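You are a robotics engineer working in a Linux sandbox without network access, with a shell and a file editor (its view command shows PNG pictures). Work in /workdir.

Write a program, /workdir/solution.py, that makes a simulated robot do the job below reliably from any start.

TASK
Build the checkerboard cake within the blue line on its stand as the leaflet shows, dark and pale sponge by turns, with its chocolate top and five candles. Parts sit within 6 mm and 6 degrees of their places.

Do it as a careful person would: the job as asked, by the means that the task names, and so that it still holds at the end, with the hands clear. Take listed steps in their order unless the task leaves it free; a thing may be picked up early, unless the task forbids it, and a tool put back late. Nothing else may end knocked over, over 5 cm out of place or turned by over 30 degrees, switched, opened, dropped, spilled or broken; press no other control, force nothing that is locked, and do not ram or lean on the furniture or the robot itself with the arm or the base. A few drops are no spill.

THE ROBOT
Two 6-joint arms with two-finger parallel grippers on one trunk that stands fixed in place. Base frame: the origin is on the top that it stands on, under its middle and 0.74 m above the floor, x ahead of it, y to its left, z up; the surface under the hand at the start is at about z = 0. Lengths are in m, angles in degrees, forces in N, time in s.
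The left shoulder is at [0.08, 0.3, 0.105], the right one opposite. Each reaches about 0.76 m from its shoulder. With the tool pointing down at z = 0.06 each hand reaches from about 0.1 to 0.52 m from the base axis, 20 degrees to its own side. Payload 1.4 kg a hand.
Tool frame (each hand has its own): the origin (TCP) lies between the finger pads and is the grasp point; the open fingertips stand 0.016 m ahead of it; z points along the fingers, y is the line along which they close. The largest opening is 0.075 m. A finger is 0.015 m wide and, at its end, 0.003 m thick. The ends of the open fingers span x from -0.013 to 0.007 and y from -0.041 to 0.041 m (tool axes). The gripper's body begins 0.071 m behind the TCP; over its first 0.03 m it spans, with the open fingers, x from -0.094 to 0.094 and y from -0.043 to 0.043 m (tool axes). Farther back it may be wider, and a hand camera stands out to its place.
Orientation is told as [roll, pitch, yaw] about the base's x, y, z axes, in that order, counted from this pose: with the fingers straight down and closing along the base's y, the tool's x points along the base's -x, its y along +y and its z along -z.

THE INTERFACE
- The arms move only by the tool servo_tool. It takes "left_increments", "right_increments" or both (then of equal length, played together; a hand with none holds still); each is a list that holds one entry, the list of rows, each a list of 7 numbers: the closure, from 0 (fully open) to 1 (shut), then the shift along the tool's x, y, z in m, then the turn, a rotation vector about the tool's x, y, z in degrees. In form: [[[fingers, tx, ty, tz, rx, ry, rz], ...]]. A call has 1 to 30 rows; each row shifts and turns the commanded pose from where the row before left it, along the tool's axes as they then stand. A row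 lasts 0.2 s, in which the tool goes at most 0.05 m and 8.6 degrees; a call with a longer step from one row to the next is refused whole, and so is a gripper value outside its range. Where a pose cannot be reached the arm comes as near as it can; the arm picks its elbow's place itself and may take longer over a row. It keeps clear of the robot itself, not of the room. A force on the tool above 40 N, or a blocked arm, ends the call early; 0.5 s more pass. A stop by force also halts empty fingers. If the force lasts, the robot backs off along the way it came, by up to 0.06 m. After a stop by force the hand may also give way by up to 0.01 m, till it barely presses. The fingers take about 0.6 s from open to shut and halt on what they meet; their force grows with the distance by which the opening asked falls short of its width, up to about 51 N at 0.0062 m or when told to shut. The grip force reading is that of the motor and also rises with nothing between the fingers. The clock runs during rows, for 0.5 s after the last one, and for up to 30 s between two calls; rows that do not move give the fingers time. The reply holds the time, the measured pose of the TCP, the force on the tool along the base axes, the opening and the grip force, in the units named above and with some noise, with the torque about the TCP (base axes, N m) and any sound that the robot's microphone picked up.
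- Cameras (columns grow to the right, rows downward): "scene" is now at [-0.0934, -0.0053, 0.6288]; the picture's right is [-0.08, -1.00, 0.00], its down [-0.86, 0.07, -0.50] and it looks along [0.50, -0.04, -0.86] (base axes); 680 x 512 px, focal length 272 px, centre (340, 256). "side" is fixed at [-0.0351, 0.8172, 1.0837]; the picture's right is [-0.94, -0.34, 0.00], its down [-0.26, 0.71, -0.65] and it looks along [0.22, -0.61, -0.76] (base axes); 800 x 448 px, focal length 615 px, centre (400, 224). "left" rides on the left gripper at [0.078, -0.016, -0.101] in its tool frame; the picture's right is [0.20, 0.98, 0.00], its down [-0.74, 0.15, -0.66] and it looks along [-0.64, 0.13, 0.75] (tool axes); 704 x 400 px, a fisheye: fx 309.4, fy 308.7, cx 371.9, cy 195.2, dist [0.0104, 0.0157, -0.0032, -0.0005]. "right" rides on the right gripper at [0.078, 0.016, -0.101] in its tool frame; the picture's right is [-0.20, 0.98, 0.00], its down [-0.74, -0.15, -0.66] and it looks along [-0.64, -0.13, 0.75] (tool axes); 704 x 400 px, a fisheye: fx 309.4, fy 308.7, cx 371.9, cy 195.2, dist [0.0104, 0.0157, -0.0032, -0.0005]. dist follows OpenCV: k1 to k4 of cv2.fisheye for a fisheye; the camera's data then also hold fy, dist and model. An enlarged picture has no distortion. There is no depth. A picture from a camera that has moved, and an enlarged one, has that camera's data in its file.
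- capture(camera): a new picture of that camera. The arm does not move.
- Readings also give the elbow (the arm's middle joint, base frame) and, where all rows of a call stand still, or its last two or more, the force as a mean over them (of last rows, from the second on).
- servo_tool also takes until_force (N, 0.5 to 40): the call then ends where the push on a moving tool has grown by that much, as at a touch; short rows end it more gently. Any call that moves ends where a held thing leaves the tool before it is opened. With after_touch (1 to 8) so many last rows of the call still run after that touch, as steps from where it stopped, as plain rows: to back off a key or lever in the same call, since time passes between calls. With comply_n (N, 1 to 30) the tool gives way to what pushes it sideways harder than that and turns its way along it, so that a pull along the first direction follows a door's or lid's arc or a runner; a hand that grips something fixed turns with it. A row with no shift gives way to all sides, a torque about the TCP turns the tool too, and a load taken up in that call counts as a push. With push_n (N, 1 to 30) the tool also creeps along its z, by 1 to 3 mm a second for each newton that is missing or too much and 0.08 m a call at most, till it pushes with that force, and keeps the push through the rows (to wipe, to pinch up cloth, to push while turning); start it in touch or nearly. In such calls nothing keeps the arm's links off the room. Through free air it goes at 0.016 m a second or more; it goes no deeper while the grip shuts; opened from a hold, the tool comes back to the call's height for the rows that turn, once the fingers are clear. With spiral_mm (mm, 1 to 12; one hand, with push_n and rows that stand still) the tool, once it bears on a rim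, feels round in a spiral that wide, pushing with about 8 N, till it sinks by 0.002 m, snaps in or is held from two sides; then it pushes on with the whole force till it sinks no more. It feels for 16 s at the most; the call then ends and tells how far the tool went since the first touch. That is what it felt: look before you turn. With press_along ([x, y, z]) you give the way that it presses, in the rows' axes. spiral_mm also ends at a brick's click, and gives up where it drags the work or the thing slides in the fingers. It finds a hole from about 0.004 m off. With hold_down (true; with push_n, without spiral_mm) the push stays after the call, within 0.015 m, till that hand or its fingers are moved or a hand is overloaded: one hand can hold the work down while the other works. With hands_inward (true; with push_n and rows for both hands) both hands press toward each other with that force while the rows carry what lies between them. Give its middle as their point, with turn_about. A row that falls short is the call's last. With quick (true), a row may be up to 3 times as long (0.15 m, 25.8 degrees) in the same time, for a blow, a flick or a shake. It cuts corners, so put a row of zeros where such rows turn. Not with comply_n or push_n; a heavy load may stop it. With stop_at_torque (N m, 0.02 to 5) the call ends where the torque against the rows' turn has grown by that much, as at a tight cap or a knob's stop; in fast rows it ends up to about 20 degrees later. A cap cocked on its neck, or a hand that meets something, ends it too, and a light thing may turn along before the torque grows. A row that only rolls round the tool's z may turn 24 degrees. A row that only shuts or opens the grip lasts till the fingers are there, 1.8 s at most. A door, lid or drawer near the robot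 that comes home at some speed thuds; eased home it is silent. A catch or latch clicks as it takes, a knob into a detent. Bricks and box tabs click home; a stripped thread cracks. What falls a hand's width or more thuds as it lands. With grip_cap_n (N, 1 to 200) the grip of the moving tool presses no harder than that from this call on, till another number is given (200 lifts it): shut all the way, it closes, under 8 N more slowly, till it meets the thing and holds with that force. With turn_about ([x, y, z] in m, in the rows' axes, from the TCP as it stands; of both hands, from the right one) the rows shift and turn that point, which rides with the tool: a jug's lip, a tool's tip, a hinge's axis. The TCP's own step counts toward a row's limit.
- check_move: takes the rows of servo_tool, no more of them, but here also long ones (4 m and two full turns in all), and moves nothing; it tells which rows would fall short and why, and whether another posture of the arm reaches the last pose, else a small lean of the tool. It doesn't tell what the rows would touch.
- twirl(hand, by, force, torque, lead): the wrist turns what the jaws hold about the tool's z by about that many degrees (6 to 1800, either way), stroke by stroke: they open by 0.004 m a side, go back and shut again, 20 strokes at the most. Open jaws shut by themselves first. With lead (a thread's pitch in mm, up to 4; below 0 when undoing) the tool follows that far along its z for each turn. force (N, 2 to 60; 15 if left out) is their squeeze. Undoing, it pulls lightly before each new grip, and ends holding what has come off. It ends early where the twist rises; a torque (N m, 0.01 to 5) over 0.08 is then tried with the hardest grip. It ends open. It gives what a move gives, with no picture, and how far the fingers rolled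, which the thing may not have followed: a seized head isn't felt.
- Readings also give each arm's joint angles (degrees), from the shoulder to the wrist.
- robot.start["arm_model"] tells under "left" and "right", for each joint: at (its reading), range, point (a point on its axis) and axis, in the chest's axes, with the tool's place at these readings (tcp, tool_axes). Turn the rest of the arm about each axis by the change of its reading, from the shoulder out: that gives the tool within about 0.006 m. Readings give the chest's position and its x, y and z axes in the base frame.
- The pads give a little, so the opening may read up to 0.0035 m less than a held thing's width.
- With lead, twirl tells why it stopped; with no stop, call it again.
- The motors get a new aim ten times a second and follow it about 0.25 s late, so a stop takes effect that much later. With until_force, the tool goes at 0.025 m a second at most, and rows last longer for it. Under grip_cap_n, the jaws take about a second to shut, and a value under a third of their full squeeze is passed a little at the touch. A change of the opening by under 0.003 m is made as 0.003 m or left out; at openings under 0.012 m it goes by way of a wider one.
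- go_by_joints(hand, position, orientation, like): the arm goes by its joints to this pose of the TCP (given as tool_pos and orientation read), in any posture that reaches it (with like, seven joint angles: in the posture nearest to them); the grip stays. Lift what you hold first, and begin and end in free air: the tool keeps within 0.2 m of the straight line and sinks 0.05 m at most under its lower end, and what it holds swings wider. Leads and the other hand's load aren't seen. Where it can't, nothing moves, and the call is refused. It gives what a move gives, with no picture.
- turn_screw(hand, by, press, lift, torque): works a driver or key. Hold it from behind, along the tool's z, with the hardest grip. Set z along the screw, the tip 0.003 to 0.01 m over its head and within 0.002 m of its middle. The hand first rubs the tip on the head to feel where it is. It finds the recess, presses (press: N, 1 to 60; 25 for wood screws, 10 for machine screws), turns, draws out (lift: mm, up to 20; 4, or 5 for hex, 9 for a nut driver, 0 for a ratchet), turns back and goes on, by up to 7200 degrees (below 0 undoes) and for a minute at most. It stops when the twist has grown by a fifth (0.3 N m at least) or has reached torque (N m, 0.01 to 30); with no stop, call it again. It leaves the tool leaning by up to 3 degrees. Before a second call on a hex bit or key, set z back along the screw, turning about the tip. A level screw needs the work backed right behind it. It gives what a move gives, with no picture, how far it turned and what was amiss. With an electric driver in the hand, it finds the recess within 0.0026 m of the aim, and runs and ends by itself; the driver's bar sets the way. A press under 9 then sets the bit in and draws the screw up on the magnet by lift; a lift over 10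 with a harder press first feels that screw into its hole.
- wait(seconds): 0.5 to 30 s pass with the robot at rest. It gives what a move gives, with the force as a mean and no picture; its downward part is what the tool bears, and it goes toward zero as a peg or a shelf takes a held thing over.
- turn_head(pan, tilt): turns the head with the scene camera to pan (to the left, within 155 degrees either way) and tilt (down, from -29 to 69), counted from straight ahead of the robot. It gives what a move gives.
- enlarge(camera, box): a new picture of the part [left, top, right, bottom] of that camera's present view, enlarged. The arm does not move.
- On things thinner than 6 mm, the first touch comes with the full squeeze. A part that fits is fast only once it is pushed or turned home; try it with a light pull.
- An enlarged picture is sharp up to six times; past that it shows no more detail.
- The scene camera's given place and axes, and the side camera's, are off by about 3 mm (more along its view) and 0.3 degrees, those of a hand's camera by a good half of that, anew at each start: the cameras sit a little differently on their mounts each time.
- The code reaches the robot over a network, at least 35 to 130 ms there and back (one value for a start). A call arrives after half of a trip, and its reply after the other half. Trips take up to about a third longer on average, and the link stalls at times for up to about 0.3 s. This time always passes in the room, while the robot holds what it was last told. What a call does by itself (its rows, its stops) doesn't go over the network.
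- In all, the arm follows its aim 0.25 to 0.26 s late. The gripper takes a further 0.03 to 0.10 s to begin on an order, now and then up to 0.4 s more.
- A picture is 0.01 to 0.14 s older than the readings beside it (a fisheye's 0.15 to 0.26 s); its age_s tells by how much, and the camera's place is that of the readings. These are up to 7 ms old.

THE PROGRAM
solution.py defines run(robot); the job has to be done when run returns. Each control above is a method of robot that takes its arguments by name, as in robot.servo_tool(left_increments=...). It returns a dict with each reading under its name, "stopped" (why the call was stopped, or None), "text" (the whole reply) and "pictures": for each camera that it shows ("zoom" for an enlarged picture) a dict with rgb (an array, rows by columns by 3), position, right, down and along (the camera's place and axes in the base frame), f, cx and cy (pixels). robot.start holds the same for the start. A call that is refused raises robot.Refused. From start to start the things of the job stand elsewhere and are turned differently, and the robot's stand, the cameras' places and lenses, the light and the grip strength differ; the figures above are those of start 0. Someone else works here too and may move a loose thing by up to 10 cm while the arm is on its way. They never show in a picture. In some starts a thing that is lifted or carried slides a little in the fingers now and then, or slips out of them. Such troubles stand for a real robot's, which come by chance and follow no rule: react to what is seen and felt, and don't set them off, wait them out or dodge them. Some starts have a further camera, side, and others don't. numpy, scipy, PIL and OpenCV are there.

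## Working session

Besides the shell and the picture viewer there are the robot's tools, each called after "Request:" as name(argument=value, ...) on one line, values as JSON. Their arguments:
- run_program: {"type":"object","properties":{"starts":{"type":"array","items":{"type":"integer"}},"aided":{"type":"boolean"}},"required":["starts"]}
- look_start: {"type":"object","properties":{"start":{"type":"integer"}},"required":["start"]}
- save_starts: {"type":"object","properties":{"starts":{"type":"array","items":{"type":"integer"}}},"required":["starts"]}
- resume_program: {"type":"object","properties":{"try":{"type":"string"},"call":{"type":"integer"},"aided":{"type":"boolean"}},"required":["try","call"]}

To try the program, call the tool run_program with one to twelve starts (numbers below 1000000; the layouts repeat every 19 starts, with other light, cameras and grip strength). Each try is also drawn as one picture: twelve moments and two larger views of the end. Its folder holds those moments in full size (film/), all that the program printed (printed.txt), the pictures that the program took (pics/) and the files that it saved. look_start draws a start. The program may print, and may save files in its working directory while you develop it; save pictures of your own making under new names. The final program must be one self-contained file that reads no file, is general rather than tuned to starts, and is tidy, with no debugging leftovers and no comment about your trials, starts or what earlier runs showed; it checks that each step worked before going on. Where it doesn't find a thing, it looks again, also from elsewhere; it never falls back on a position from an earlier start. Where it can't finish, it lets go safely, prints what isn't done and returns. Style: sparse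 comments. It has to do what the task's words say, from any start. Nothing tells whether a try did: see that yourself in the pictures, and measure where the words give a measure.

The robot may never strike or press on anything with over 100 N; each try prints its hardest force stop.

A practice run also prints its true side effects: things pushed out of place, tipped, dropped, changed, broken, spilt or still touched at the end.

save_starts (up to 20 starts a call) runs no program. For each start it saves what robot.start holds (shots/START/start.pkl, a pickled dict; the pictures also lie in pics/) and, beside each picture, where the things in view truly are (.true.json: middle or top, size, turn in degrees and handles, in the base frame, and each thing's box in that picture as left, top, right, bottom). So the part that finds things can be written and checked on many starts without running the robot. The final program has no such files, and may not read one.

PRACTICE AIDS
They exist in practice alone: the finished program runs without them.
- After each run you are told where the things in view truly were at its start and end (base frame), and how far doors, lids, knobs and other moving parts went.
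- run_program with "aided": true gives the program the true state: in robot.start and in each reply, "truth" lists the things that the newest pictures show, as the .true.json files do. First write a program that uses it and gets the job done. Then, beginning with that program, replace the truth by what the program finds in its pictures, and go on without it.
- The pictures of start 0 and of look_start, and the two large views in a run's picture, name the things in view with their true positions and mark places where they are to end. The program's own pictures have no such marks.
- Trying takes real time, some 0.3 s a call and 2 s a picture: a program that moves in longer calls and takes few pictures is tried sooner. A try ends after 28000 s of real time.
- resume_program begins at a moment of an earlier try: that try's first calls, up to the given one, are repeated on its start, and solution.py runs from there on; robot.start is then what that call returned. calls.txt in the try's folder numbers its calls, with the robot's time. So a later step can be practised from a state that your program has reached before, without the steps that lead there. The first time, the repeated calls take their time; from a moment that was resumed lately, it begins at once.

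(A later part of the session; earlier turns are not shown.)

View /workdir/pics/a.png

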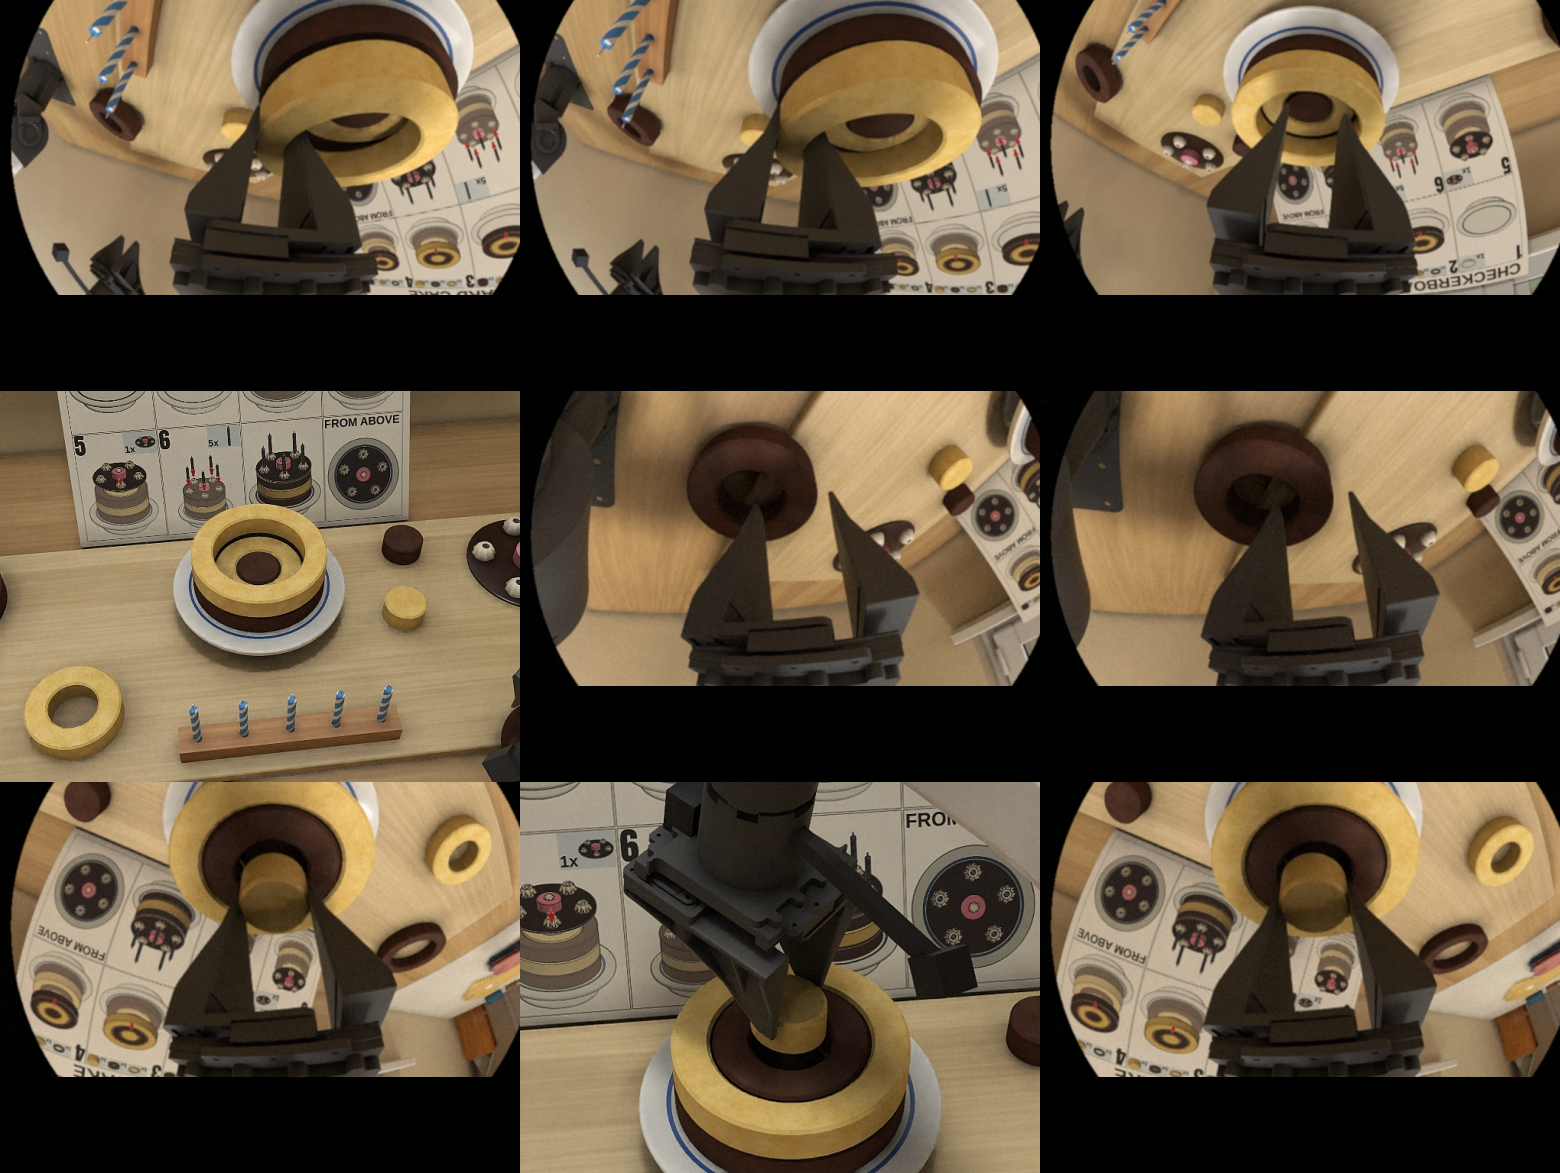

